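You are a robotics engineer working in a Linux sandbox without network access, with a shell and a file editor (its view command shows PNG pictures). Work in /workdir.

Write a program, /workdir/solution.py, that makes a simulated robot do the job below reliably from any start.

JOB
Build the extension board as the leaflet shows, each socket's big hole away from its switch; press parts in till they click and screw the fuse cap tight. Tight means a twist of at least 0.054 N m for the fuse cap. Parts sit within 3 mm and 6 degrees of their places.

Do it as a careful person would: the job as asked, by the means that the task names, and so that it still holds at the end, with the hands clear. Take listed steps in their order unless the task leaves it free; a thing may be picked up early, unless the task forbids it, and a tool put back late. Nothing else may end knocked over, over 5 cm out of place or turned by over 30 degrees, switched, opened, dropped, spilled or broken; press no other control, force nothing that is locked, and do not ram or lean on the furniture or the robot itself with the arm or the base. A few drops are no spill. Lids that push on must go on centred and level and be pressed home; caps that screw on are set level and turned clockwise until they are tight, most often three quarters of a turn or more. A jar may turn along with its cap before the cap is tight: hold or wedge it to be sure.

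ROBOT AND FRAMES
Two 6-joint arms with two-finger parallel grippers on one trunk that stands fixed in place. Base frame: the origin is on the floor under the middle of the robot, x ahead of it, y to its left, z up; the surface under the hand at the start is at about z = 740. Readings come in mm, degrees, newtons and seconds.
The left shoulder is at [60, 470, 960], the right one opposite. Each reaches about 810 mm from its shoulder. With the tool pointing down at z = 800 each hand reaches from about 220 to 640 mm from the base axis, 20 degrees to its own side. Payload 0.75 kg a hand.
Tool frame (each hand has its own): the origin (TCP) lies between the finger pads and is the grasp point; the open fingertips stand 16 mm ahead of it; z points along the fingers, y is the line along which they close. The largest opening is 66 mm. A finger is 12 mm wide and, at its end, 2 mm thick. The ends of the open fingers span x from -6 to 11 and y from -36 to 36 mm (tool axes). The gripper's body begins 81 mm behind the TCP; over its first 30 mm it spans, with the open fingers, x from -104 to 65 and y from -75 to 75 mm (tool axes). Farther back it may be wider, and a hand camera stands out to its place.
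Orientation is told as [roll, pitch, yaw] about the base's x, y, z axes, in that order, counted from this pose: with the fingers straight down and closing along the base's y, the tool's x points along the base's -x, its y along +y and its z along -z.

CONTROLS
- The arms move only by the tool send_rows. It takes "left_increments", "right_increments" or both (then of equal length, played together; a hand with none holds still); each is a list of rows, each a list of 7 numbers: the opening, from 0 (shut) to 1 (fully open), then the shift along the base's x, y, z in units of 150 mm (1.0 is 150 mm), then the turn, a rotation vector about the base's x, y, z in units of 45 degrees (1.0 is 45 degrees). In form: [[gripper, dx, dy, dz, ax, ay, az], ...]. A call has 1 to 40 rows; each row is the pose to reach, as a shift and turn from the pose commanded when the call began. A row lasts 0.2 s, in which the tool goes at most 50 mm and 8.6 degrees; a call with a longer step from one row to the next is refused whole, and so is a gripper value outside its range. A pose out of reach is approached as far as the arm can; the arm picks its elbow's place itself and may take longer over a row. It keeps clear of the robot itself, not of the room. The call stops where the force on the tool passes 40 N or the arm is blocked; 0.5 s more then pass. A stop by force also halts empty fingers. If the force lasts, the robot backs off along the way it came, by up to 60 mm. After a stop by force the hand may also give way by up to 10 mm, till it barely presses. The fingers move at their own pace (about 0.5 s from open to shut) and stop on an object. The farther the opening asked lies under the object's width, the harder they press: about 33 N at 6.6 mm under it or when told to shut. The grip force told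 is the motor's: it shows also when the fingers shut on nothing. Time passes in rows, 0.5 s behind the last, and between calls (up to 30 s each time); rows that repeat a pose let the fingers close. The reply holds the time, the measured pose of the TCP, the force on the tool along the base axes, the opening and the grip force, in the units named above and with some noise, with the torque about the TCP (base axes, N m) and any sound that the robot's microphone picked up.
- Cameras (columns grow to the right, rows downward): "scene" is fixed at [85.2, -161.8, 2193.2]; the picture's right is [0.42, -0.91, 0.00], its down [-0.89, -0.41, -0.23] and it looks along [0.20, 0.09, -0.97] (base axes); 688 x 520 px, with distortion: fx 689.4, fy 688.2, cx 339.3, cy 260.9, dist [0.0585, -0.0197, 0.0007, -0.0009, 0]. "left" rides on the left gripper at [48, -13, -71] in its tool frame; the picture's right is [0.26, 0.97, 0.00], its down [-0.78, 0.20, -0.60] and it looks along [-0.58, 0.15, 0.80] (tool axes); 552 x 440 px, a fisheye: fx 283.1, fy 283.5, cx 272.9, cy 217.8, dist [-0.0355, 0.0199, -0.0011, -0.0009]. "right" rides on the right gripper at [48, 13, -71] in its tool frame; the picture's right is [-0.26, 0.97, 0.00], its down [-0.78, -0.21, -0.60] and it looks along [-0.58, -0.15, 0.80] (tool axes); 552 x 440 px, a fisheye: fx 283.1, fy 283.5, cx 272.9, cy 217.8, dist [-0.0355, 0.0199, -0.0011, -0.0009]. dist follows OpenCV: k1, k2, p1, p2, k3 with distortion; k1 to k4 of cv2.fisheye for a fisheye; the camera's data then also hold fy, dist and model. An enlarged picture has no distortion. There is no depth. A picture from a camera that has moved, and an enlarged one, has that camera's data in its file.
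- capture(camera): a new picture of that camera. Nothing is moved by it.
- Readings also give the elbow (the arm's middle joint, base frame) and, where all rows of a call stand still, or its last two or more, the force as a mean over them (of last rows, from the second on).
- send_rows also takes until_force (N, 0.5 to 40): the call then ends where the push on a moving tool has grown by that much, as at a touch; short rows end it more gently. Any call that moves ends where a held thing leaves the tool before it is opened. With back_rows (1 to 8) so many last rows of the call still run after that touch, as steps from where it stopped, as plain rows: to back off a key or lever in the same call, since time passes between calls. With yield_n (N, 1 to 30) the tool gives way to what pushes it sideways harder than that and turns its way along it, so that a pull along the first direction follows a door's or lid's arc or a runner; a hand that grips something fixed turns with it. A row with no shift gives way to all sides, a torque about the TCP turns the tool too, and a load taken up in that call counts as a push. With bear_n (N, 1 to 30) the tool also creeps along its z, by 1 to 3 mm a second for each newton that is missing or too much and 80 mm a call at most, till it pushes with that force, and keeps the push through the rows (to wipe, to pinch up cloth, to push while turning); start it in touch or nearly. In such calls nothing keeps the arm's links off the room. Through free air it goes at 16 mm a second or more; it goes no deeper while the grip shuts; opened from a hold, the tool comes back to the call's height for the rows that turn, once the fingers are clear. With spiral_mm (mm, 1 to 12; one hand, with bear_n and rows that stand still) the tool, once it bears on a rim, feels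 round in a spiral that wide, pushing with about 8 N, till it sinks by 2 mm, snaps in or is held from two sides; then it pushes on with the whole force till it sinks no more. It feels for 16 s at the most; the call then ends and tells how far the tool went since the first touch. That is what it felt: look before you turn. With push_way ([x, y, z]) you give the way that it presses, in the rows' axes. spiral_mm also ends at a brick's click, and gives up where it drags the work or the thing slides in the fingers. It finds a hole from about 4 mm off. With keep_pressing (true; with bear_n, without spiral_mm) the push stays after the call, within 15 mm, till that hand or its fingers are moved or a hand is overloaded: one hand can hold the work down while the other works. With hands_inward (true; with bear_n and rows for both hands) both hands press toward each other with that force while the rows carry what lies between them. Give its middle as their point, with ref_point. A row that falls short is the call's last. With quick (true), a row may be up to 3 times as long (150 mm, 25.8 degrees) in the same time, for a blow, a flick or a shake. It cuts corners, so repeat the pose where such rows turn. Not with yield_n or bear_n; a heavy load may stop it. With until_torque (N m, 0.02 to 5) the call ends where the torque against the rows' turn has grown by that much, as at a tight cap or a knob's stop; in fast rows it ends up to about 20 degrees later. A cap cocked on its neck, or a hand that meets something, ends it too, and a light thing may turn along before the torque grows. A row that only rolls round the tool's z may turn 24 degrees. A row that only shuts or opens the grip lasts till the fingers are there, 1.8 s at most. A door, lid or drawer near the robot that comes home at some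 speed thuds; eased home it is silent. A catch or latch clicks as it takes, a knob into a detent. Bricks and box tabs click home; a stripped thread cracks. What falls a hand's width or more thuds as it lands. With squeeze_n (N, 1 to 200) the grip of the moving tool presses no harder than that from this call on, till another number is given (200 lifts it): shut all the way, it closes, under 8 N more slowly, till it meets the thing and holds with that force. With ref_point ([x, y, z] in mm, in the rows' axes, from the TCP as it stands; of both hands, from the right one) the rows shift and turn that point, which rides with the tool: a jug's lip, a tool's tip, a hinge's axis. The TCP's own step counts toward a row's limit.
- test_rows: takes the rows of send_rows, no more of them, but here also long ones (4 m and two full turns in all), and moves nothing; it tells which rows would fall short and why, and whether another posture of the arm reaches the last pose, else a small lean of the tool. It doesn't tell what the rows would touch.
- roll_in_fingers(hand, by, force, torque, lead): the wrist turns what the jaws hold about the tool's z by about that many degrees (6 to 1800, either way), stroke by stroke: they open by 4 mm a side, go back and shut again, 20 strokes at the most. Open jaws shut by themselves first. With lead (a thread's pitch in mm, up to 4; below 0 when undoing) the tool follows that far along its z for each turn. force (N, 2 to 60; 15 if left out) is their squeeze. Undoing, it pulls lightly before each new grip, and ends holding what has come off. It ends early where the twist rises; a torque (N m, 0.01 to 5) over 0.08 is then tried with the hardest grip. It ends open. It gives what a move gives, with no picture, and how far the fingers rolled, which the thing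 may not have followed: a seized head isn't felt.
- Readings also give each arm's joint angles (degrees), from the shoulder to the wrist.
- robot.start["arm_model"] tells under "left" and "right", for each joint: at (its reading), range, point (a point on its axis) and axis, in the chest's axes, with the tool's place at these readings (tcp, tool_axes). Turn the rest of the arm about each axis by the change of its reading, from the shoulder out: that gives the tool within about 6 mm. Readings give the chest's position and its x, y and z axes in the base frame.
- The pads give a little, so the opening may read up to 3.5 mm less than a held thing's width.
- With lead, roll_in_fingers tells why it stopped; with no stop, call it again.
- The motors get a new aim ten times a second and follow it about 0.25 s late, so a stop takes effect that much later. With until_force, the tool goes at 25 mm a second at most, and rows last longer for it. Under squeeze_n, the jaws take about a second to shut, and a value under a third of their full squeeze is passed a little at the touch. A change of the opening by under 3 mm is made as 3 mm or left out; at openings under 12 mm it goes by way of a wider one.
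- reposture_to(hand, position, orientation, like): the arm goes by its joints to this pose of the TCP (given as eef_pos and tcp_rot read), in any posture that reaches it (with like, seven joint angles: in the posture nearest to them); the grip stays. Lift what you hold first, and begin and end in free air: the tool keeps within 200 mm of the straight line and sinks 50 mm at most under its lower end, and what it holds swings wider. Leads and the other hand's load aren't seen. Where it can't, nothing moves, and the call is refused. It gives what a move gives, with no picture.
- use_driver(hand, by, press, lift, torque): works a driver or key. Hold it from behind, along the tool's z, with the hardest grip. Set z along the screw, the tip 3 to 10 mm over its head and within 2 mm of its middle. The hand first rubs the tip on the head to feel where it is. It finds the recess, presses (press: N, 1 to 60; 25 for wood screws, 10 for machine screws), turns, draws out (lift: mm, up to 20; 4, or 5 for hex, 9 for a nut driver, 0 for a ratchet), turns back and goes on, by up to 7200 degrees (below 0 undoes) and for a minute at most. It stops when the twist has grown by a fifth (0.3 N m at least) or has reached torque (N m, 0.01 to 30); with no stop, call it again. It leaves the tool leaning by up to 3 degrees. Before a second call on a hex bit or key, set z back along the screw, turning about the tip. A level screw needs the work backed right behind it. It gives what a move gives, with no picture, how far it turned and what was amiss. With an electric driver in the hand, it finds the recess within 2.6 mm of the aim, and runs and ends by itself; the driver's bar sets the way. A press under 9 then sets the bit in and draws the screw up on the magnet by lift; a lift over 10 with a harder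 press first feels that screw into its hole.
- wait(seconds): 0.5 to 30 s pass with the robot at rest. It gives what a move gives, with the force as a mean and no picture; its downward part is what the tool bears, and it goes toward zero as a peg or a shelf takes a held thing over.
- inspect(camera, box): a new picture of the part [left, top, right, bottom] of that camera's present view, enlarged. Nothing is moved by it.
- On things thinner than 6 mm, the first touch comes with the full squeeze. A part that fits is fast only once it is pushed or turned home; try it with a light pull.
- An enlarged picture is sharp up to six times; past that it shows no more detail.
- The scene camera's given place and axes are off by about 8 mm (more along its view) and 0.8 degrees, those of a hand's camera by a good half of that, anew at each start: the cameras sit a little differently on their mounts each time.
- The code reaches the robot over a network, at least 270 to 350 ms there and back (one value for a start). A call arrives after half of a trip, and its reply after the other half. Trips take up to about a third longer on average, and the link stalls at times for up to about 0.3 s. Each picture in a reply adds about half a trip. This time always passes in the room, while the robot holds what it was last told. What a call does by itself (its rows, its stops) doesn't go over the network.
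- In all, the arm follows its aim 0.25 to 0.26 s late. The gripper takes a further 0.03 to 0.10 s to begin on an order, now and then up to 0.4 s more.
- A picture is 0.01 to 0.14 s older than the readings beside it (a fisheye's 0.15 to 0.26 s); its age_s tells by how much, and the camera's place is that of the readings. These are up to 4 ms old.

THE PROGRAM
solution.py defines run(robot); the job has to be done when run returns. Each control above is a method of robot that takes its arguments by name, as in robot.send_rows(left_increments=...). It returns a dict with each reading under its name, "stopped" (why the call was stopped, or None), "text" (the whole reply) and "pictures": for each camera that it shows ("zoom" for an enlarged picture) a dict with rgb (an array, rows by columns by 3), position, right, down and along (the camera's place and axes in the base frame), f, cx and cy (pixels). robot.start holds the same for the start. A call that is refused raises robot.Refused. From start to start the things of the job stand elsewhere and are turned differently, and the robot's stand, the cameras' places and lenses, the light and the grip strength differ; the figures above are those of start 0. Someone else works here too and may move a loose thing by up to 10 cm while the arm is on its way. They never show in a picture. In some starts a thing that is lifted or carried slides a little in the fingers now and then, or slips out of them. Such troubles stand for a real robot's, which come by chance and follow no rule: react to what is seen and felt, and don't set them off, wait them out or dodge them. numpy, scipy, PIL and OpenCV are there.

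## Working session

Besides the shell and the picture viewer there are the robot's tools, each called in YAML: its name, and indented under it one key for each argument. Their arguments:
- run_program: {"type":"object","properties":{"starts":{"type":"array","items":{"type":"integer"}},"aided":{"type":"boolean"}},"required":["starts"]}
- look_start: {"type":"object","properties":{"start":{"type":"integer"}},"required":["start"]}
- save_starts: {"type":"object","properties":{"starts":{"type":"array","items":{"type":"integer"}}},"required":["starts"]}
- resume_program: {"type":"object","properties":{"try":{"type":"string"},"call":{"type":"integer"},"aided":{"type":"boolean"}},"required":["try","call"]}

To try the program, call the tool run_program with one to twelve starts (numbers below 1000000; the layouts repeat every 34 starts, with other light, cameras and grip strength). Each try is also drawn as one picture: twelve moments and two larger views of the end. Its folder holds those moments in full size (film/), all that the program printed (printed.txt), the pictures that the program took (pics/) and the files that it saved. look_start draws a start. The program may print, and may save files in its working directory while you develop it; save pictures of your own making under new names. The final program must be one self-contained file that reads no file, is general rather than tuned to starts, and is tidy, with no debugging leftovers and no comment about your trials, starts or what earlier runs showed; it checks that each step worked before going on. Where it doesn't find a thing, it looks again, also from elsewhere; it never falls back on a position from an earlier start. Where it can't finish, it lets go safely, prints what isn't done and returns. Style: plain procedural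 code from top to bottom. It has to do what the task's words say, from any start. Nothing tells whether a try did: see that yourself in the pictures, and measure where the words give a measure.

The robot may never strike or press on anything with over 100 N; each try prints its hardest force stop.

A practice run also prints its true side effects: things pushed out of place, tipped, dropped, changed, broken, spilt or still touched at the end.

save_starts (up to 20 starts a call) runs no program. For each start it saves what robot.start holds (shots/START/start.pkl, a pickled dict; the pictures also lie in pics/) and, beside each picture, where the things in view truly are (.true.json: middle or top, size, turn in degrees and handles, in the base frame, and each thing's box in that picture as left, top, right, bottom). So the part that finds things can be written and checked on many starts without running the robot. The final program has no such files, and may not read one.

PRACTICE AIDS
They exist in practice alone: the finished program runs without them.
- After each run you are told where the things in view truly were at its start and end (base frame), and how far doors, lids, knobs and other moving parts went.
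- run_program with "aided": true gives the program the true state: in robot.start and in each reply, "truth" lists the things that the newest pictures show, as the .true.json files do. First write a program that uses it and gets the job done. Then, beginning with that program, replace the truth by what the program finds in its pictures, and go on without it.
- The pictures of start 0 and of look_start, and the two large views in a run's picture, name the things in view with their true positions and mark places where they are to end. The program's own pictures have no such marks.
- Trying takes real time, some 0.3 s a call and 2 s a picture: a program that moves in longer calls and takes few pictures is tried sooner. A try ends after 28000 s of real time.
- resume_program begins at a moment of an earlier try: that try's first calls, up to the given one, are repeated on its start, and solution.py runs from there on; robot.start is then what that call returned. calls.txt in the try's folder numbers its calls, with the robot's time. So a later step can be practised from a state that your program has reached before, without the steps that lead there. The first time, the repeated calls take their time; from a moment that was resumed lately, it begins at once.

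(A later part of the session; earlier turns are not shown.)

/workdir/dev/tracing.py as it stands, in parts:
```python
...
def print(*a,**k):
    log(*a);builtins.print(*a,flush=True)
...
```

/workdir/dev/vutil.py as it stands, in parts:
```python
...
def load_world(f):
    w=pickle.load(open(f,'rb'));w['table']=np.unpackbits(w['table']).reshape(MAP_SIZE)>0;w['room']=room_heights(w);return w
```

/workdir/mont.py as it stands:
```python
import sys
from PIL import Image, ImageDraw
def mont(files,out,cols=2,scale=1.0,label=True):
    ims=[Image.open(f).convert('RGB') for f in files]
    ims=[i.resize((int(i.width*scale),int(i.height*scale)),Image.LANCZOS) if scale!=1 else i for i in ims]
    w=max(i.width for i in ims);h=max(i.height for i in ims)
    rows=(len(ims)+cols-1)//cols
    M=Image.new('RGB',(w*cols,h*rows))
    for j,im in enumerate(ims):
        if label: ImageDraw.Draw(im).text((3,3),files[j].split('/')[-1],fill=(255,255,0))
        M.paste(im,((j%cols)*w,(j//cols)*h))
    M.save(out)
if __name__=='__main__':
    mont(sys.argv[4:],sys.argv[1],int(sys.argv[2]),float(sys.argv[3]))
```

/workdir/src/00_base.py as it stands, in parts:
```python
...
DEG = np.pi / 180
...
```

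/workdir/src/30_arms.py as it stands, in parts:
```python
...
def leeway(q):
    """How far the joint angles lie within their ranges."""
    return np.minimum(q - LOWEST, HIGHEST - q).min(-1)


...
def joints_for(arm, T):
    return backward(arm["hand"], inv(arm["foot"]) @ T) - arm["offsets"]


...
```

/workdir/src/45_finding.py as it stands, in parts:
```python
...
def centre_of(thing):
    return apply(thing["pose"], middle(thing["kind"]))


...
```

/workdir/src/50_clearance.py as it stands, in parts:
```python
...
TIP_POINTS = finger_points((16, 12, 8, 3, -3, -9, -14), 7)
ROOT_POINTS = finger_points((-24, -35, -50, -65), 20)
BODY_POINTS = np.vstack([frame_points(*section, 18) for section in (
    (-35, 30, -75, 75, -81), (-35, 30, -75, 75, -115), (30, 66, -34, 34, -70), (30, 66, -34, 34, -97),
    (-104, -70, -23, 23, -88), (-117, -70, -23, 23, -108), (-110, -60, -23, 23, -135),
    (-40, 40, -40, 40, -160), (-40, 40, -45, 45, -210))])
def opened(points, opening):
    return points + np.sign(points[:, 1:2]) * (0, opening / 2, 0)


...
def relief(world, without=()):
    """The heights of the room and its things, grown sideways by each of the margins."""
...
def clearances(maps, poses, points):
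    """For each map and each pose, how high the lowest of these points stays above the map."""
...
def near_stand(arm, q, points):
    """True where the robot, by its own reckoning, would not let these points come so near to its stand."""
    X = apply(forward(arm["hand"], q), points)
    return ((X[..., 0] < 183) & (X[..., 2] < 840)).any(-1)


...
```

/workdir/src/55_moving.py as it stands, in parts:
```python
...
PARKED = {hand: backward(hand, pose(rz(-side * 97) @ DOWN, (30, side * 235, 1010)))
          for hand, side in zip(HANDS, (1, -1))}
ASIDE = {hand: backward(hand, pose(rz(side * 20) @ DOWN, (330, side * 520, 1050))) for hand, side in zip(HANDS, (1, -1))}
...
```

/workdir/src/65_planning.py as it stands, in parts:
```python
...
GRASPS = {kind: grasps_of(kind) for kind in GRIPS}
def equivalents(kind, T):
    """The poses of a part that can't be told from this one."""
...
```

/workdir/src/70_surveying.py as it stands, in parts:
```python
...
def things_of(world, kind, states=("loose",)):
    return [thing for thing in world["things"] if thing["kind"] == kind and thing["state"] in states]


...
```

run_program:
  starts: [0,1,4,9]

```text
start 0: the program ran to its end; ended at 2048 s after 970 calls; force stops 0; side effects: none; picture: runs/048_start0/film.png
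truly, at the start (base frame, mm): board shell middle [438.0, 24.0, 757.0], turned -91.0 degrees; earth rail middle [377.0, 322.0, 748.0], turned -67.0 degrees; neutral rail middle [305.0, 364.0, 748.0], turned 87.0 degrees; live rail middle [247.0, 272.0, 748.0], turned 89.0 degrees; surge guard middle [242.0, -253.0, 748.0], turned 26.0 degrees; grid frame middle [564.0, 444.0, 746.0], turned -69.0 degrees; socket module middle [594.0, 174.0, 754.0], turned 115.0 degrees; switch module middle [458.0, -195.0, 751.0], turned 3.0 degrees; socket module middle [311.0, 103.0, 754.0], turned -75.0 degrees; switch module middle [285.0, -402.0, 751.0], turned 12.0 degrees; socket module middle [333.0, 35.0, 754.0], turned 176.0 degrees; switch module middle [342.0, -306.0, 751.0], turned 134.0 degrees; socket module middle [325.0, -158.0, 754.0], turned 103.0 degrees; switch module middle [387.0, -382.0, 751.0], turned -23.0 degrees; charging module middle [303.0, -91.0, 751.0], turned -168.0 degrees; pilot lamp middle [556.0, 267.0, 747.0], turned 33.0 degrees
truly, at the end (base frame, mm): board shell middle [415.0, 37.0, 757.0], turned -88.0 degrees; earth rail middle [442.0, 17.0, 754.0], turned 92.0 degrees; neutral rail middle [415.0, 17.0, 754.0], turned -88.0 degrees; live rail middle [389.0, 16.0, 754.0], turned -88.0 degrees; grid frame middle [415.0, 37.0, 775.0], turned -88.0 degrees; socket module middle [442.0, -62.0, 778.0], turned -88.0 degrees; switch module middle [383.0, 92.0, 778.0], turned -87.0 degrees; socket module middle [437.0, 94.0, 778.0], turned -88.0 degrees; switch module middle [388.0, -64.0, 778.0], turned -87.0 degrees; socket module middle [439.0, 42.0, 778.0], turned -88.0 degrees; switch module middle [385.0, 40.0, 778.0], turned -87.0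 degrees; socket module middle [440.0, -10.0, 778.0], turned -88.0 degrees; switch module middle [386.0, -12.0, 778.0], turned -87.0 degrees; charging module middle [435.0, 144.0, 778.0], turned 91.0 degrees; pilot lamp middle [382.0, 122.0, 779.0], turned 15.0 degrees; cover plate middle [415.0, 37.0, 785.0], turned -88.0 degrees
Setback: the earth rail lies outside its place.
Setback: the cap lies outside its place.
The extension board is built and its fuse cap is tight.

start 1: the program ran to its end; ended at 1295 s after 654 calls; force stops 2, the hardest at 47 N; side effects: none; picture: runs/048_start1/film.png
truly, at the start (base frame, mm): board shell middle [385.0, 230.0, 757.0], turned -90.0 degrees; earth rail middle [551.0, 478.0, 748.0], turned -101.0 degrees; neutral rail middle [327.0, 499.0, 748.0], turned -90.0 degrees; live rail middle [262.0, 538.0, 748.0], turned 89.0 degrees; cartridge fuse middle [491.0, 177.0, 760.0], turned -86.0 degrees; surge guard middle [273.0, 113.0, 748.0], turned -87.0 degrees; grid frame middle [445.0, 535.0, 746.0], turned -90.0 degrees; socket module middle [240.0, 386.0, 754.0], turned 95.0 degrees; switch module middle [234.0, 60.0, 751.0], turned 85.0 degrees; socket module middle [269.0, 275.0, 754.0], turned 29.0 degrees; switch module middle [488.0, 84.0, 751.0], turned 138.0 degrees; socket module middle [274.0, 171.0, 754.0], turned -104.0 degrees; switch module middle [334.0, -262.0, 751.0], turned 88.0 degrees; socket module middle [314.0, 7.0, 754.0], turned -5.0 degrees; switch module middle [355.0, -198.0, 751.0], turned -18.0 degrees; charging module middle [250.0, -77.0, 751.0], turned -134.0 degrees
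truly, at the end (base frame, mm): board shell middle [392.0, 230.0, 757.0], turned -95.0 degrees; earth rail middle [418.0, 208.0, 754.0], turned 85.0 degrees; neutral rail middle [390.0, 209.0, 754.0], turned 86.0 degrees; live rail middle [363.0, 212.0, 754.0], turned -94.0 degrees; cartridge fuse middle [491.0, 177.0, 760.0], turned -86.0 degrees; surge guard middle [400.0, 337.0, 754.0], turned -95.0 degrees; grid frame middle [392.0, 230.0, 775.0], turned -95.0 degrees; socket module middle [408.0, 128.0, 778.0], turned -94.0 degrees; switch module middle [234.0, 60.0, 751.0], turned 85.0 degrees; socket module middle [412.0, 180.0, 778.0], turned -94.0 degrees; switch module middle [358.0, 184.0, 778.0], turned -94.0 degrees; socket module middle [416.0, 232.0, 778.0], turned -94.0 degrees; switch module middle [362.0, 236.0, 778.0], turned -94.0 degrees; socket module middle [420.0, 284.0, 778.0], turned -94.0 degrees; switch module middle [366.0, 288.0, 778.0], turned 85.0 degrees; charging module middle [424.0, 333.0, 778.0], turned 85.0 degrees
Setback: the left arm was stopped: stopped in row 8 (left hand): the force on the tool passed its limit at 42 N (the readings are from after the stop); the commanded pose is now the measured one.
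Setback: no hand can get at the switch.
Setback: no hand can get at the switch.
Setback: no hand can get at the switch.
Setback: no hand can get at the switch.
Setback: no hand can get at the switch.
Setback: no hand can get at the switch.
Setback: no hand can get at the switch.
Setback: no hand can get at the switch.
Not done: switch, holder, lamp, cover, fuse, cap.

start 4: the program ran to its end; ended at 48 s after 15 calls; force stops 0; side effects: none; picture: runs/048_start4/film.png
truly, at the start (base frame, mm): board shell middle [431.0, 94.0, 757.0], turned -88.0 degrees; earth rail middle [388.0, 455.0, 748.0], turned 94.0 degrees; neutral rail middle [319.0, 372.0, 748.0], turned 78.0 degrees; live rail middle [251.0, 344.0, 748.0], turned -93.0 degrees; surge guard middle [337.0, -188.0, 748.0], turned 140.0 degrees; grid frame middle [502.0, 407.0, 746.0], turned -95.0 degrees; socket module middle [308.0, 0.0, 754.0], turned -20.0 degrees; switch module middle [432.0, -372.0, 751.0], turned 17.0 degrees; socket module middle [254.0, 163.0, 754.0], turned -102.0 degrees; switch module middle [440.0, -209.0, 751.0], turned -31.0 degrees; socket module middle [487.0, -107.0, 754.0], turned 86.0 degrees; switch module middle [340.0, -346.0, 751.0], turned -19.0 degrees; socket module middle [268.0, -77.0, 754.0], turned 37.0 degrees; switch module middle [274.0, -268.0, 751.0], turned -23.0 degrees; charging module middle [302.0, 93.0, 751.0], turned -173.0 degrees; pilot lamp middle [560.0, -31.0, 747.0], turned -113.0 degrees
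truly, at the end (base frame, mm): board shell middle [431.0, 94.0, 757.0], turned -88.0 degrees; earth rail middle [388.0, 455.0, 748.0], turned 94.0 degrees; neutral rail middle [319.0, 372.0, 748.0], turned 78.0 degrees; live rail middle [251.0, 344.0, 748.0], turned -93.0 degrees; cartridge fuse middle [549.0, 42.0, 760.0], turned -84.0 degrees; surge guard middle [337.0, -188.0, 748.0], turned 140.0 degrees; grid frame middle [502.0, 407.0, 746.0], turned -95.0 degrees; socket module middle [308.0, 0.0, 754.0], turned -20.0 degrees; switch module middle [432.0, -372.0, 751.0], turned 17.0 degrees; socket module middle [254.0, 163.0, 754.0], turned -102.0 degrees; switch module middle [440.0, -209.0, 751.0], turned -31.0 degrees; socket module middle [487.0, -107.0, 754.0], turned 86.0 degrees; switch module middle [340.0, -346.0, 751.0], turned -19.0 degrees; socket module middle [268.0, -77.0, 754.0], turned 37.0 degrees; switch module middle [274.0, -268.0, 751.0], turned -23.0 degrees; charging module middle [302.0, 93.0, 751.0], turned -173.0 degrees
Nothing is done: the left arm was stopped: stopped in row 28 (left hand): the arm was blocked (upper arm on something outside); the commanded pose is now the measured one.

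start 9: the program ran to its end; ended at 2016 s after 936 calls; force stops 0; side effects: none; picture: runs/048_start9/film.png
truly, at the start (base frame, mm): board shell middle [414.0, 37.0, 757.0], turned 78.0 degrees; earth rail middle [418.0, 374.0, 748.0], turned 86.0 degrees; neutral rail middle [315.0, 365.0, 748.0], turned -85.0 degrees; live rail middle [247.0, 372.0, 748.0], turned -82.0 degrees; cartridge fuse middle [553.0, -62.0, 760.0], turned -117.0 degrees; surge guard middle [293.0, -239.0, 748.0], turned 19.0 degrees; grid frame middle [585.0, 389.0, 746.0], turned 85.0 degrees; socket module middle [287.0, 196.0, 754.0], turned 6.0 degrees; switch module middle [280.0, -375.0, 751.0], turned 78.0 degrees; socket module middle [281.0, 106.0, 754.0], turned 30.0 degrees; switch module middle [384.0, -471.0, 751.0], turned 7.0 degrees; socket module middle [245.0, 12.0, 754.0], turned -82.0 degrees; switch module middle [340.0, -392.0, 751.0], turned -142.0 degrees; socket module middle [265.0, -106.0, 754.0], turned -86.0 degrees; switch module middle [357.0, -312.0, 751.0], turned -97.0 degrees; charging module middle [336.0, -147.0, 751.0], turned 44.0 degrees
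truly, at the end (base frame, mm): board shell middle [431.0, 43.0, 757.0], turned 78.0 degrees; earth rail middle [409.0, 68.0, 754.0], turned 78.0 degrees; neutral rail middle [436.0, 63.0, 754.0], turned 78.0 degrees; live rail middle [462.0, 57.0, 754.0], turned 78.0 degrees; cartridge fuse middle [436.0, -73.0, 796.0], turned 163.0 degrees; surge guard middle [408.0, -62.0, 754.0], turned -103.0 degrees; grid frame middle [431.0, 43.0, 775.0], turned 78.0 degrees; socket module middle [429.0, 146.0, 778.0], turned 78.0 degrees; switch module middle [482.0, 135.0, 778.0], turned 77.0 degrees; socket module middle [407.0, 45.0, 778.0], turned 78.0 degrees; switch module middle [471.0, 84.0, 778.0], turned 77.0 degrees; socket module middle [418.0, 95.0, 778.0], turned 78.0 degrees; switch module middle [460.0, 33.0, 778.0], turned 78.0 degrees; socket module middle [396.0, -6.0, 778.0], turned 78.0 degrees; switch module middle [449.0, -18.0, 778.0], turned -102.0 degrees; charging module middle [385.0, -55.0, 778.0], turned -102.0 degrees
Setback: the right arm was stopped: stopped in row 5 (right hand): the held thing left the tool; the commanded pose is now the measured one.
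The extension board is built and its fuse cap is tight.
```

View /workdir/runs/048_start9/film.png

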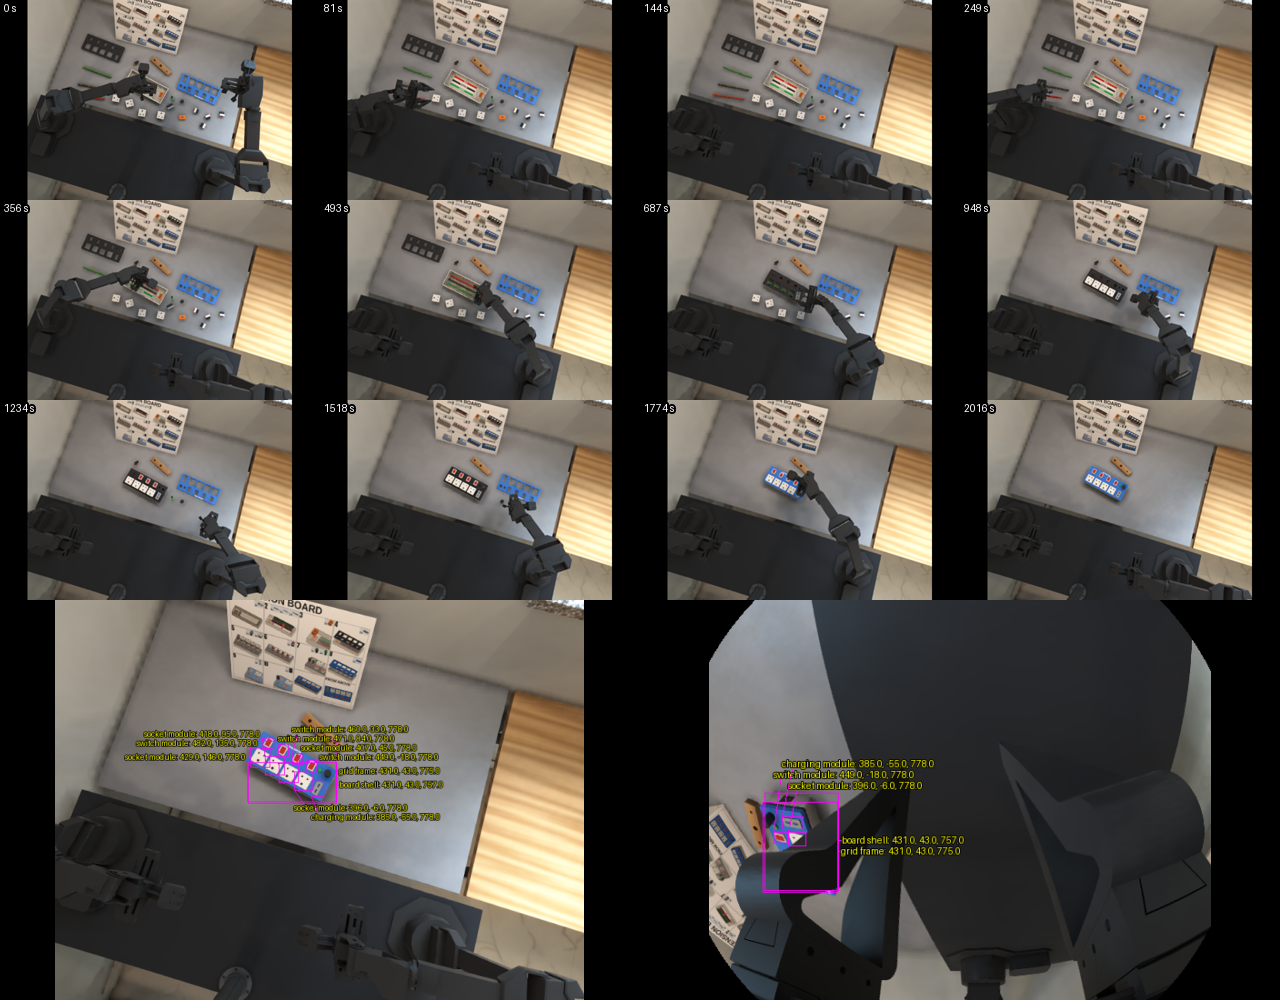

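```bash
cd /workdir; for n in 0 9 1; do echo "== $n"; grep -h "TRIES" runs/048_start$n/log.txt | awk '{printf "%s:%s ", $3, $NF}'; echo; done; cat runs/048_start4/log.txt | cut -c1-400; grep -n "stroke\|seat cap\|ROBOT" runs/048_start9/log.txt | tail -32 | cut -c1-230
```

```text
== 0
live:1 neutral:1 earth:1 earth:4 surge:1 frame:1 charger:1 socket:1 socket:1 socket:1 socket:1 switch:1 switch:1 switch:1 switch:1 holder:1 lamp:1 cover:1 fuse:1 cap:1 cap:1 
== 9
live:1 neutral:1 earth:1 surge:2 frame:2 charger:1 socket:1 socket:1 socket:1 socket:1 switch:1 switch:1 switch:1 switch:3 holder:1 lamp:1 cover:1 fuse:1 cap:4 
== 1
live:2 neutral:1 earth:1 surge:1 frame:1 charger:1 socket:1 socket:1 socket:1 socket:1 switch:1 switch:1 switch:1 
[10] [('shell', (0.8)), ('cover', (0.95)), ('block', (0.95)), ('frame', (0.86)), ('socket', (0.96)), ('socket', (0.95)), ('socket', (0.95)), ('socket', (0.94)), ('neutral rail', (0.93)), ('live rail', (0.86)), ('earth rail', (0.84)), ('surge guard', (0.98)), ('charger', (0.94)), ('cap', (0.94)), ('holder', (0.94)), ('switch', (0.88)), ('switch', (0.87)), ('lamp', (0.86)), ('switch', (0.86))] 
[12] view left [-43.  27.  87.  -0.  66.  -3.] 0.72 [0.] #1
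[14] view left [-16. -36. 160. -83.  37. -33.] 0.83 [0. 0.] #2
[15] ROBOT send_rows the left upper arm leant on something, up to 44 N | hardest press of base, trunk or arm so far: 41 N | stopped in row 28 (left hand): the arm was blocked (upper arm on something outside); the commanded pose is now the measured one
Nothing is done: the left arm was stopped: stopped in row 28 (left hand): the arm was blocked (upper arm on something outside); the commanded pose is now the measured one.
143:[208] ROBOT send_rows heard: snap
145:[211] ROBOT send_rows stopped in row 5 (right hand): the held thing left the tool; the commanded pose is now the measured one
193:[292] ROBOT send_rows heard: snap
224:[334] ROBOT send_rows heard: snap
249:[361] ROBOT send_rows heard: snap
274:[389] ROBOT send_rows heard: snap
299:[417] ROBOT send_rows heard: snap
324:[444] ROBOT send_rows heard: snap
356:[484] ROBOT send_rows heard: snap
388:[526] ROBOT send_rows heard: snap
420:[569] ROBOT send_rows heard: snap
473:[631] ROBOT send_rows heard: snap
512:[685] ROBOT send_rows heard: snap
551:[741] ROBOT send_rows heard: snap
580:[791] ROBOT send_rows heard: snap
662:[885] stroke 184.0 150.20204464376192 [-0.32 -0.61 -0.58] [-0.17, 0.05, 0.02] [-0.6 -1.2  7.9] 19.8 
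664:[891] seat cap [0.76 0.76] [array([ 0.01,  0.02,  3.42, -1.35,  0.11,  0.06]), array([ 0.66, -1.56,  3.63, -7.98, -2.44,  0.85])] #248
665:[895] stroke 304.0 147.57578476857523 [-0.9   0.48 -1.73] [0.09, -0.16, 0.04] [-4.9 -5.   1.6] 20.4 
667:[901] seat cap [0.74 0.76] [array([ 0.02, -0.06,  1.55, -1.59, -0.62, -0.27]), array([ 0.19, -0.87,  2.82, -3.07, -0.51, -2.83])] #250
668:[907] stroke 304.0 147.66064048450758 [-0.44  0.69 -1.32] [-0.12, 0.1, 0.02] [5.6 4.1 7. ] 21.3 
670:[913] seat cap [0.77 0.8 ] [array([ 0.04, -0.02,  0.44, -0.61, -0.13, -0.02]), array([ 0.09, -0.4 ,  1.19, -1.05, -0.39, -3.93])] #252
671:[918] ROBOT send_rows stopped in row 18 (right hand): the torque grew by the amount asked; the commanded pose is now the measured one
672:[918] stroke 304.0 -30.13438098128555 [-0.35  0.2  -1.61] [-0.03, 0.15, -0.11] [2.  1.9 0.6] 19.9 
674:[924] seat cap [0.8  0.79] [array([ 0.01, -0.03, -0.07, -0.76,  0.18,  0.03]), array([ 0.1 , -0.23,  0.04, -1.48, -0.51, -2.22])] #254
675:[928] ROBOT send_rows stopped in row 3 (right hand): the torque grew by the amount asked; the commanded pose is now the measured one
676:[928] stroke 312.0 -153.63460436447798 [-0.82  0.03  0.55] [0.14, -0.13, -0.08] [-2.6 -3.1 -1.6] 21.1 
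678:[934] seat cap [0.79 0.81] [array([ 0.01,  0.02,  0.09, -0.53, -0.12, -0.17]), array([-0.  , -0.09,  0.16, -1.  , -0.35, -8.34])] #256
```

```bash
cd /workdir && ls runs/048_start4/film; python3 mont.py v/m.png 2 1 runs/048_start4/film/$(ls runs/048_start4/film | sed -n 9p) runs/048_start4/film/$(ls runs/048_start4/film | sed -n 12p); cat > /tmp/t.py <<'EOF'
exec(open('dev/vutil.py').read())
print(PARKED,ASIDE)
w=load_world('runs/048_start1/ck_done12.pkl')
print({h:a['foot'][:3,3] for h,a in w['arms'].items()})
EOF
python3 /tmp/t.py; grep -n "Setback" -B22 runs/048_start1/log.txt | head -70 | cut -c1-220; grep -n "ROBOT" runs/048_start1/log.txt | grep -v "heard: snap$" | cut -c1-250
```

```text
00_0s.png
01_0s.png
02_5s.png
03_5s.png
04_35s.png
05_35s.png
06_41s.png
07_41s.png
08_48s.png
09_48s.png
10_48s.png
11_48s.png
{'left': array([-97.28, -22.32, 121.98,   0.  ,  80.34,  -0.28]), 'right': array([ 97.28, -22.32, 121.98,   0.  ,  80.34,   0.28])} {'left': array([ 10.49, -15.92, 108.79,   0.  ,  87.13,  -9.51]), 'right': array([-10.49, -15.92, 108.79,   0.  ,  87.13,   9.51])}
{'left': array([ 6.4 , -7.12,  4.05]), 'right': array([-1.59, -5.75,  0.24])}
206-[292] stage [ 3.71  6.53  0.28  0.62 -0.99  0.54] [-0.4 -2.9 24.7] 
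207-[294] in hand charger [0.9  0.51 0.78] [ -2.95   1.35  -7.11   0.28 -13.78  -0.86] #86
208-[294] board 0.76 [ 6.48 -1.66 -1.13 -0.16 -0.2  -1.37] #87
209-[294] in? 15.6 [ 0.11  0.65 15.29  0.43 -0.83  1.91] 
210-[295] corners [  4.93 209.38 205.5    3.01] [36.  9. 11. 32.] [16.  9.  6. 16.] [ 30. -62. -62.  27.] 
211-[297] in hand charger [0.85 0.46 0.81] [ -2.95   1.35  -7.11   0.28 -13.78  -0.86] #88
212-[297] board 0.81 [ 0.28 -0.58  1.01 -0.    0.02 -0.35] #89
213-[298] above [ 1 -1] [-3.54 -2.86 -2.37 10.87 24.11  0.15] 
214-[300] dipped [-3.7  -2.5   4.13 10.61 24.07  0.35] [ 0.3 -0.5  2.2] 
215-[301] stage [-0.25  0.32  4.91 10.9  24.2   0.31] [ 4.9  1.7 -2.9] 
216-[302] stage [ 2.44  0.42  3.17 -0.77  0.27  0.09] [-7.4 -0.2 20.2] 
217-[303] stage [ 2.3  -0.24  2.61 -1.25  0.05  0.17] [-13.2  -2.6  27.3] 
218-[305] in hand charger [0.68 0.44 0.78] [ -3.29   1.34  -9.19   0.58 -18.55  -0.76] #90
219-[305] board 0.8 [-0.14  1.5  -1.09 -0.11  0.15  0.1 ] #91
220-[305] in? 14.4 [-0.54  0.91 13.37 -0.84  4.94  0.26] 
221-[306] corners [  4.58 238.65 234.09   4.91] [34.  6.  7. 37.] [16.  7.  5. 16.] [ 26. -72. -71.  24.] 
222-[308] in hand charger [0.89 0.45 0.71] [ -3.29   1.34  -9.19   0.58 -18.55  -0.76] #92
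223-[308] board 0.85 [ 0.27  0.23  0.89 -0.05 -0.18 -0.1 ] #93
224-[310] above [1 1] [ -2.05  -2.51  -2.58 -10.91  23.85   0.08] 
225-[312] dipped [ -2.54  -2.32   4.4  -10.9   23.83   0.12] [-1.7  0.5  3. ] 
226-[313] stage [  1.27   2.02   4.59 -11.15  23.78   0.5 ] [-6.5  2.8  3.7] 
227-[314] ROBOT send_rows stopped in row 8 (left hand): the force on the tool passed its limit at 42 N (the readings are from after the stop); the commanded pose is now the measured one
228:Setback: the left arm was stopped: stopped in row 8 (left hand): the force on the tool passed its limit at 42 N (the readings are from after the stop); the commanded pose is now the measured one.
--
436-[577] at grasp [-0.36 -0.19  0.03  0.05  0.06 -0.19] [-6.2 -1.7  3. ] 
437-[578] shut 28.8 30 [ 0.13  0.39 -0.39 -0.   -0.25 -0.2 ] [-1.1 -0.6  4.8] 
438-[580] in hand switch [0.33 0.9  0.85] [-1.08  1.    0.25  0.05 -0.24 -0.55] #165
439-[582] in hand switch [0.96 0.88 0.84] [-1.08  1.    0.25  0.05 -0.24 -0.55] #166
440-[582] board 0.9 [-0.21 -0.05  0.43  0.11  0.11  0.  ] #167
441-CHECKPOINT above12 582
442-[582] corners [ 1.75  0.5  54.57  2.63] [29. 10. -4. 29.] [15. 16.  6. 14.] [60. 16. -1. 33.] 
443-[584] in hand switch [0.8  0.87 0.82] [-0.97  1.5   0.62  0.1   0.22 -0.41] #168
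444-[584] board 0.82 [ 0.15  0.32 -0.12 -0.07 -0.07 -0.04] #169
445-[585] above [-1  1] [ -1.87  -3.07  -3.08 -18.02 -23.61   0.1 ] 
446-[587] dipped [ -2.3   -3.     4.09 -18.11 -23.58   0.24] [-3.3  4.6  2.8] 
447-[588] stage [ -2.04  -2.99   4.27 -18.52 -24.08   0.98] [3.1 7.5 3.6] 
448-[589] stage [ 1.98 -1.05  7.72 -0.58  0.5   0.45] [ 7.1 -5.  -1.8] 
449-[590] stage [ 1.29 -0.85 11.53 -0.5   0.71 -0.08] [ 2.3 -3.   2.1] 
450-[591] in hand switch [0.68 0.98 0.9 ] [-1.33  0.94  0.57 -0.04  0.06 -0.22] #170
451-[591] board 0.88 [-0.77 -0.44  0.05 -0.03  0.02  0.04] #171
452-[591] in? 3.9 [-0.36  0.51  3.68 -0.53  0.82 -0.35] 
453-[591] TRIES switch 1 
454-[593] ROBOT send_rows heard: snap
455-[593] press 12 [ 1.67 -0.94  1.73 -2.    0.65  1.09] [ 1.1  3.8 29.2] 
456-CHECKPOINT done12 596
457-[596] ===== 13 switch 
458:Setback: no hand can get at the switch.
459-[606] found {} [] #172
460-[606] found {} [] 
461:Setback: no hand can get at the switch.
462-[614] found {} [] #173
463-[614] found {} [] 
464:Setback: no hand can get at the switch.
465-[622] found {} [] #174
466-[622] found {} [] 
467:Setback: no hand can get at the switch.
468-[630] found {} [] #175
469-[630] found {} [] 
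470:Setback: no hand can get at the switch.
471-[638] found {} [] #176
472-[638] found {} [] 
473:Setback: no hand can get at the switch.
474-[646] found {} [] #177
475-[646] found {} [] 
476:Setback: no hand can get at the switch.
477-[654] found {} [] #178
478-[654] found {} [] 
479:Setback: no hand can get at the switch.
144:[210] ROBOT send_rows stopped in row 4 (left hand): the force on the tool passed its limit at 47 N (the readings are from after the stop); the commanded pose is now the measured one
227:[314] ROBOT send_rows stopped in row 8 (left hand): the force on the tool passed its limit at 42 N (the readings are from after the stop); the commanded pose is now the measured one
```

View /workdir/v/m.png

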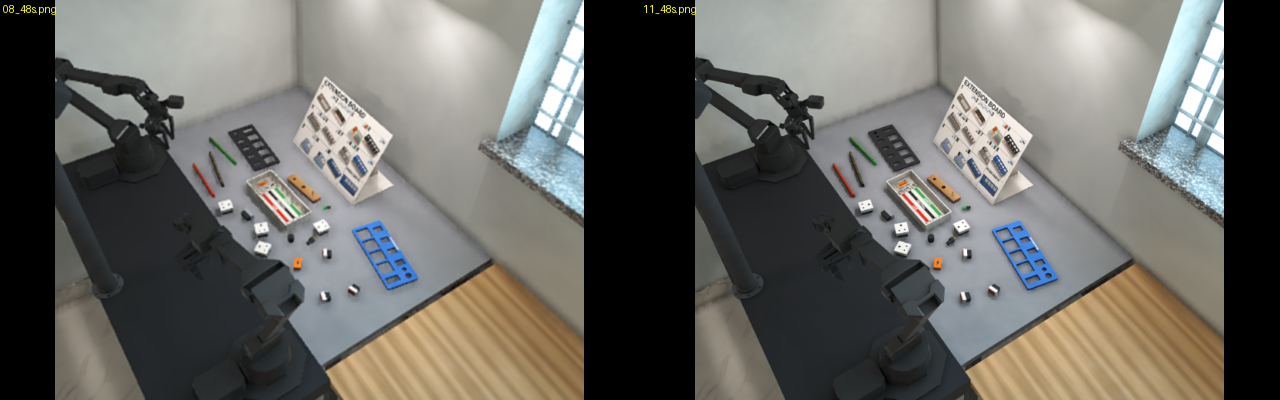

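```bash
cd /workdir && sed -n '186,208p' runs/048_start1/log.txt | cut -c1-200; sed -n '228,262p' runs/048_start1/log.txt | cut -c1-200 | grep -v "in hand\|board\|stage"; sed -n '140,147p' runs/048_start1/log.txt | cut -c1-200; cat > /tmp/t.py <<'EOF'
exec(open('dev/vutil.py').read())
w=load_world('runs/048_start1/ck_done12.pkl')
t=things_of(w,'switch')[0];print(t['pose'],centre_of(t))
for o in w['things']:
    if o['state']=='loose': print(o['kind'],centre_of(o))
maps=relief(w,[t]);G=GRASPS['switch']
tools=(equivalents('switch',t['pose'])[:,None]@G['poses']).reshape(-1,4,4);op=np.resize(G['widths']+10,len(tools))
for arm in w['arms'].values():
    q=joints_for(arm,tools);ok=(tools[:,2,2]<-np.cos(58*DEG))&(leeway(q)>2)
    for i in np.flatnonzero(ok)[::3]:
        pts=np.vstack([opened(ROOT_POINTS,op[i]),BODY_POINTS])
        print(arm['hand'],op[i],tools[i,:3,2],tools[i,:3,0],q[i].round(),clearances(maps[:1],tools[i:i+1],opened(TIP_POINTS,op[i])).round(),clearances(maps[1:2],tools[i:i+1],pts).round(),near_stand(arm,q[i],pts))
EOF
python3 /tmp/t.py | head -50
```

```text
[271] board 0.81 [ 0.57 -0.47 -0.9   0.02 -0.42 -0.17] #79
CHECKPOINT above5 271
[271] corners [  3.12 112.24 110.69   1.44] [37. 19. 21. 18.] [16. 15. 14. 16.] [ 40. -31. -30.  37.] 
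[273] in hand charger [0.98 0.94 0.87] [-1.    1.24 -1.47 -0.21 -0.23 -0.23] #80
[273] board 0.81 [-0.08 -0.06  0.46 -0.03 -0.09 -0.02] #81
[275] above [ 1 -1] [-3.56 -2.69 -2.74 11.08 23.92  0.2 ] 
[277] dipped [-3.27 -2.3   4.96 11.03 23.9   0.28] [ 0.  -0.8  2.9] 
[278] stage [-0.34  0.32  5.2  11.1  24.32  0.51] [ 5.9  0.7 -2.5] 
[279] stage [ 7.17  1.31  5.08  0.39 -0.64 -0.2 ] [-6.7 -0.9 13. ] 
[280] stage [ 7.11  1.14  4.97 -0.19 -1.35 -0.32] [-9.9 -0.5 18.2] 
[282] in hand charger [0.42 0.51 0.75] [ -2.95   1.35  -7.11   0.28 -13.78  -0.86] #82
[282] board 0.84 [-0.88  0.21 -0.63 -0.12 -0.07  0.48] #83
[282] in? 14.3 [-0.51  0.48 12.19 -0.43 12.32 -0.02] 
[283] corners [  2.63 205.81 202.58   3.41] [37. 10. 11. 31.] [16.  9.  6. 16.] [ 30. -61. -61.  27.] 
[285] in hand charger [0.85 0.51 0.77] [ -2.95   1.35  -7.11   0.28 -13.78  -0.86] #84
[285] board 0.82 [-0.15  0.83  0.11  0.12  0.11 -0.27] #85
[286] above [1 1] [ -2.93  -2.55  -2.08 -11.    24.07   0.14] 
[289] dipped [ -2.99  -3.35   4.6  -11.28  23.88   0.23] [-3.3 -0.1  4. ] 
[290] stage [  0.77   1.88   5.15 -11.25  24.     0.57] [-6.1  2.7  4.6] 
[291] stage [ 3.92  6.48 -0.05  0.66 -0.79  0.63] [-6.3  1.3 19.9] 
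[292] stage [ 3.71  6.53  0.28  0.62 -0.99  0.54] [-0.4 -2.9 24.7] 
[294] in hand charger [0.9  0.51 0.78] [ -2.95   1.35  -7.11   0.28 -13.78  -0.86] #86
[294] board 0.76 [ 6.48 -1.66 -1.13 -0.16 -0.2  -1.37] #87
Setback: the left arm was stopped: stopped in row 8 (left hand): the force on the tool passed its limit at 42 N (the readings are from after the stop); the commanded pose is now the measured one.
[320] put down [ 0.58 -0.87  0.19  0.07 -0.14  0.04] [-1.  -0.7  6.3] 
[332] found {} [] #95
[332] found {} [] 
[332] plan charger left True 2.9 45 [482.37 460.5  748.84] [418.27 332.59 763.24] tilts [38, 45] 
[335] look charger [(0.86), (0.43)] [ 0.31  1.68 -0.1  -0.05 -0.21  0.51] #96
[338] at grasp [-0.43  0.16 -0.    0.23  0.08  0.18] [-5.3  1.6  2.1] 
[339] shut 43.6 45 [ 0.76  0.06 -0.03  0.2  -0.05  0.12] [-6.   1.6  2.9] 
CHECKPOINT above5 343
[343] corners [ 3.84 47.05 44.53  0.63] [38. 22. 26. 13.] [15. 14. 15. 15.] [45. -9. -9. 42.] 
[346] above [ 1 -1] [-2.6  -2.97 -3.03 11.03 23.97 -0.08] 
[348] dipped [-2.75 -3.58  4.88 11.06 23.81 -0.05] [0.4 0.2 1.9] 
[353] in? 2.2 [ 0.07  0.67  2.14 -0.13 -0.13 -0.43] 
[353] TRIES charger 1 
[355] press 12 [-0.13 -1.76 -0.95  1.88 -0.07 -1.39] [-0.5 -6.4 26.1] 
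[356] ROBOT send_rows heard: snap
[356] press 20 [ 0.09 -1.29 -2.61  3.54 -0.81 -2.57] [  3.4 -11.3  37. ] 
CHECKPOINT done5 359
[359] ===== 6 socket 
[359] plan socket left True 0.0 45 [314.37   4.44 739.9 ] [420.09 280.59 763.91] tilts [0, 0] 
[361] look socket [(1.0), (0.53), (0.6), (0.5)] [-1.72 -0.75  0.68  0.01 -0.11  0.4 ] #104
[364] at grasp [ 0.5  -0.04  0.43  0.08  0.12  0.02] [-0.1 -0.2  2.4] 
[365] shut 43.6 45 [ 0.61 -0.43  0.1  -0.13  0.03  0.01] [0.5 0.  5.2] 
[206] in? 1.4 [-0.37 -0.22  1.26  0.38  0.09 -0.27] 
[206] TRIES surge guard 1 
[208] press 12 [-2.44 -2.04  2.18 -0.18  0.4   0.98] [-11.4   2.7  25.6] 
[209] press 20 [-2.35 -2.05  1.67 -0.29  0.4   0.88] [-8.5  3.6 35.5] 
[210] ROBOT send_rows stopped in row 4 (left hand): the force on the tool passed its limit at 47 N (the readings are from after the stop); the commanded pose is now the measured one
[210] press 27 [0. 0. 0. 0. 0. 0.] [-4.1  0.7  5.5] 
[215] board 0.77 [ 0.69 -0.12  0.15  0.01 -0.02  0.11] #65
[215] seat surge guard [0.93 0.93] [array([ 0.03, -0.12,  0.75, -0.15, -0.6 ,  0.06]), array([ 1.17, -0.65,  2.04, -2.67, -3.57,  1.05])] #66
[[ -0.01   1.    -0.07 235.63]
 [ -0.12  -0.07  -0.99  71.31]
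 [ -0.99   0.     0.12 748.84]
 [  0.     0.     0.     1.  ]] [234.64  56.95 750.63]
shell [390.85 226.21 757.45]
cover [467.56 -99.97 745.  ]
block [485.46 228.11 748.  ]
cap [240.75  -3.53 751.65]
lamp [366.54 480.45 747.04]
holder [565.56 141.69 749.86]
switch [234.64  56.95 750.63]
fuse [489.54 173.27 760.  ]
left 40 [-0.05 -0.73 -0.68] [ 0.05  0.68 -0.73] [ -57.   34.  126. -124.   30.  156.] [[4.]] [[-40.]] True
left 40 [-0.05 -0.67 -0.74] [-0.05 -0.74  0.67] [ -58.   33.  125. -117.   24.  -32.] [[4.]] [[-40.]] True
left 40 [-0.02 -0.29 -0.96] [-0.07 -0.95  0.29] [ -65.   32.  110.  -18.   22. -135.] [[4.]] [[-18.]] True
left 40 [-0.01 -0.12 -0.99] [ 0.07  0.99 -0.12] [-67.  35. 101.  -4.  36.  29.] [[4.]] [[-34.]] True
left 40 [-0.   -0.04 -1.  ] [-0.07 -1.    0.04] [ -68.   37.   97.   -0.   42. -154.] [[5.]] [[-37.]] True
left 40 [ 0.01  0.14 -0.99] [0.07 0.99 0.14] [-70.  42.  86.   5.  57.  21.] [[5.]] [[-43.]] True
left 40 [ 0.02  0.22 -0.97] [-0.07 -0.97 -0.22] [ -71.   44.   83.    7.   63. -161.] [[4.]] [[-44.]] True
left 40 [ 0.03  0.39 -0.92] [0.06 0.92 0.39] [-73.  52.  69.   9.  78.  17.] [[4.]] [[-53.]] True
left 40 [ 0.03  0.47 -0.88] [-0.06 -0.88 -0.47] [ -73.   55.   65.   11.   85. -163.] [[4.]] [[-53.]] True
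left 40 [ 0.04  0.54 -0.84] [-0.06 -0.84 -0.54] [ -74.   59.   58.   12.   92. -163.] [[4.]] [[-57.]] True
left 40 [ 0.03  0.47 -0.88] [0.06 0.88 0.47] [-73.  56.  63.  11.  85.  17.] [[4.]] [[-58.]] True
left 40 [ 0.02  0.31 -0.95] [-0.07 -0.95 -0.31] [ -72.   47.   77.    8.   70. -162.] [[4.]] [[-47.]] True
left 40 [ 0.02  0.22 -0.97] [0.07 0.97 0.22] [-71.  45.  81.   7.  64.  19.] [[4.]] [[-46.]] True
left 40 [ 0.    0.05 -1.  ] [-0.07 -1.   -0.05] [ -69.   39.   92.    3.   49. -157.] [[5.]] [[-39.]] True
left 40 [-0.   -0.04 -1.  ] [ 0.07  1.   -0.04] [-68.  37.  96.  -0.  43.  25.] [[5.]] [[-37.]] True
left 40 [-0.01 -0.21 -0.98] [-0.07 -0.98  0.21] [ -66.   33.  106.  -10.   29. -144.] [[4.]] [[-19.]] True
left 40 [-0.02 -0.29 -0.96] [ 0.07  0.95 -0.29] [-65.  32. 109. -18.  23.  44.] [[4.]] [[-16.]] True
left 40 [-0.05 -0.67 -0.74] [ 0.05  0.74 -0.67] [ -58.   32.  124. -116.   24.  147.] [[4.]] [[-33.]] True
right 40 [-0.01 -0.12 -0.99] [-0.07 -0.99  0.12] [ 72.  60.  49.  -2.  77. -14.] [[5.]] [[-23.]] True
right 40 [ 0.    0.05 -1.  ] [-0.07 -1.   -0.05] [ 71.  52.  66.   1.  59. -16.] [[5.]] [[-39.]] True
right 40 [ 0.02  0.22 -0.97] [0.07 0.97 0.22] [ 70.  45.  81.   5.  41. 160.] [[4.]] [[-46.]] True
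right 40 [ 0.02  0.31 -0.95] [-0.07 -0.95 -0.31] [ 70.  44.  84.   9.  34. -24.] [[4.]] [[-47.]] True
right 40 [ 0.03  0.47 -0.88] [0.06 0.88 0.47] [ 68.  40.  95.  26.  19. 139.] [[4.]] [[-58.]] True
right 40 [ 0.03  0.47 -0.88] [0.06 0.88 0.47] [ 68.  40.  95.  26.  19. 139.] [[4.]] [[-58.]] True
right 40 [ 0.02  0.31 -0.95] [-0.07 -0.95 -0.31] [ 70.  44.  84.   9.  34. -24.] [[4.]] [[-47.]] True
right 40 [ 0.02  0.22 -0.97] [0.07 0.97 0.22] [ 70.  45.  81.   5.  41. 160.] [[4.]] [[-46.]] True
right 40 [ 0.    0.05 -1.  ] [-0.07 -1.   -0.05] [ 71.  52.  66.   1.  59. -16.] [[5.]] [[-39.]] True
right 40 [-0.01 -0.12 -0.99] [-0.07 -0.99  0.12] [ 72.  60.  49.  -2.  77. -14.] [[5.]] [[-23.]] True
```

```bash
cd /workdir && sed -n '134,152p' runs/048_start9/log.txt | cut -c1-200; echo; grep -n "Setback" -B14 -A12 runs/048_start0/log.txt | grep -v "in hand\|board\|corners" | cut -c1-250; for n in 0 9 1; do grep -h "press " runs/048_start$n/log.txt | awk '{printf "%s/%s ", $3, $(NF)}' | tr -d ']'; echo; done
```

```text
[200] stage [ 2.01  1.6   3.56  9.94 17.07 -0.1 ] [-9.  -8.8  3.6] 
[201] stage [ 4.12  3.74  2.15 -0.27 -0.01  0.41] [ 4.1  5.  -0.4] 
[202] stage [ 3.99  3.29  1.39 -0.65 -0.62  0.39] [ 6.9  6.7 -3.2] 
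[204] in hand surge guard [0.17 0.86 0.81] [ 1.07 -0.05  1.24 -0.26  0.2  -0.27] #64
[204] board 0.79 [ 5.18  3.49  0.56  0.08 -0.25  0.92] #65
[204] in? 3.2 [ 0.03 -0.61  2.53 -0.89 -1.48 -0.33] 
[204] TRIES surge guard 2 
[206] press 12 [ 2.99  2.87  4.96  0.6  -0.68  0.41] [ 5.   4.8 20. ] 
[207] press 20 [ 2.91  2.88  4.89  0.46 -0.86  0.38] [ 6.5  7.1 25.5] 
[208] ROBOT send_rows heard: snap
[208] press 27 [ 3.02  3.08  3.4   0.35 -0.94  0.37] [ 5.4  7.1 31. ] 
[211] ROBOT send_rows stopped in row 5 (right hand): the held thing left the tool; the commanded pose is now the measured one
Setback: the right arm was stopped: stopped in row 5 (right hand): the held thing left the tool; the commanded pose is now the measured one.
[222] found {} [] #66
[222] found {} [] 
CHECKPOINT done3 222
[222] ===== 4 frame 
[222] plan frame left True 1.0 20.5 [584.49 377.02 740.  ] [406.78  34.06 769.48] tilts [0, 0] 
[227] look frame [(0.81)] [ 0.53  0.59  0.71 -0.04  0.17  0.05] #67

94-[158] above [ 1 -1] [-3.75 -2.15 -1.77 22.96  2.25 -0.07] 
95-[160] dipped [-4.28 -2.42  5.89 22.77  2.3   0.34] [-2.5  4.5  2.7] 
96-[161] stage [ 0.41 -3.13  5.63 22.69  2.1   0.31] [-5.2  9.5  1.1] 
97-[162] stage [ 2.53 -3.67  5.27 22.87 -0.01 -0.14] [ 6.6 -7.2 -3.8] 
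98-[163] stage [ 1.96 -0.73  4.   23.17 -0.16 -0.2 ] [ 7.3 -7.9 -3.1] 
99-[164] stage [ 3.38  4.    5.64 -0.17 -0.19 -0.35] [-9.  10.7  3.9] 
100-[165] stage [ 3.31  3.82  5.7  -0.27 -0.29 -0.38] [-5.8  4.9  2.8] 
103-[169] in? 2.3 [ 0.69  0.82  0.49  0.36 -1.03 -0.09] 
104-[169] TRIES earth rail 1 
105-[171] press 12 [-2.77 -3.94  2.21  0.43 -0.79 -0.72] [ 1.2 -4.6 19.2] 
107-[175] seat earth rail [0.75 0.86] [array([-0.35,  0.1 ,  1.44, -0.19,  0.09,  0.08]), array([-1.67, -0.17,  4.05, -1.15,  1.29,  0.07])] #53
108:Setback: the earth rail lies outside its place.
109-[185] found {} [] #54
110-[185] found {} [] 
111-[185] plan earth rail left True 2.2 7.7 [456.84 -12.92 750.4 ] [456.94 -14.57 746.33] tilts [13, 15] 
112-[187] look earth rail [(0.82)] [-0.   -1.09 -0.76 -0.37  1.06 -0.02] #55
113-[190] at grasp [-1.09  0.77 -1.1   0.24  0.12 -0.16] [-2.5  2.6  2.2] 
114-[191] shut 6.8 7.7 [-0.49  0.96 -1.39  0.23  0.12 -0.05] [-5.1  6.3  3.8] 
118-CHECKPOINT above2 195
--
633-[860] above [-0. -1.] [ 0.34 -0.82 -3.33  9.77  0.03  0.08] 
634-[862] dipped [ 0.95 -1.02  1.38  9.75 -0.    0.03] [ 0.4 -1.3  1.7] 
635-[863] stage [-0.96  1.51  3.74  9.81  0.19 -0.08] [-4.2  3.4  1.2] 
636-[864] stage [-0.68  1.54  4.02  0.04  0.07  0.2 ] [-5.   3.8  1.5] 
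637-[865] stage [-0.58  1.61  3.92 -0.04  0.06  0.39] [ 3.2 -1.7 -0.5] 
640-[867] in? 4.0 [1.51 1.91 3.94 0.07 0.06 0.03] 
641-[867] TRIES cap 1 
642-[869] stroke 96.0 147.94350449118613 [-1.56 -1.18 -0.03] [0.14, 0.11, 0.0] [-1.4  0.5  5.9] 19.8 
644-[877] seat cap [0.29 0.74] [array([-0.01, -0.11, -0.59,  1.55,  0.62, -0.32]), array([ 0.28,  0.36,  6.59, 27.91,  4.3 , 14.58])] #239
645:Setback: the cap lies outside its place.
646-[888] found {} [] #240
647-[888] found {} [] 
648-[888] plan cap left True 0.6 22.3 [399.63 132.82 798.77] [399.24 133.11 797.69] tilts [28, 0] 
649-[890] look cap [(0.53)] [-1.85  1.84 -0.81  8.66  8.03  1.08] #241
650-[893] at grasp [-0.84  0.28 -0.22 -0.11  0.21 -0.06] [ 0.4 -0.1  1.8] 
651-[894] shut 20.1 22.3 [ 1.07  0.91  0.06 -0.03 -0.09  0.09] [ 0.6 -0.1  2.3] 
655-CHECKPOINT above18 898
12/13.8 12/17.7 12/19.2 12/ 12/18.8 20/ 12/ 20/23.9 12/24.1 20/32.2 12/ 20/25.9 27/31.8 12/16.5 20/ 12/17.1 20/21.7 12/17.3 20/26.3 27/33.4 12/16.4 20/20.6 12/17.6 20/26.6 27/29.5 12/17.6 20/25.9 27/29.7 12/21.5 20/27.6 12/15.4 12/17.3 20/24.9 12/17.9 12/18.9 20/24.2 
12/17.7 12/20.1 12/19.4 12/ 20/25.5 27/ 12/8.6 20/19.6 27/ 12/21.3 20/29.5 12/ 12/19.6 20/28.4 12/18.7 20/26.2 12/17.6 20/27.6 12/17.6 20/24.5 12/17.4 20/25.3 12/17.1 20/19.8 12/ 20/ 12/ 12/18.8 20/24.5 12/ 20/25.2 12/19.7 
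12/9.2 12/26.9 12/6.1 12/25.6 20/35.5 27/5.5 12/19.5 12/ 20/23.7 12/26.1 20/ 12/17.6 20/22.4 12/20.2 12/20.1 20/28.1 12/16.9 20/25.1 12/ 20/20.7 12/14.9 12/29.2 
```

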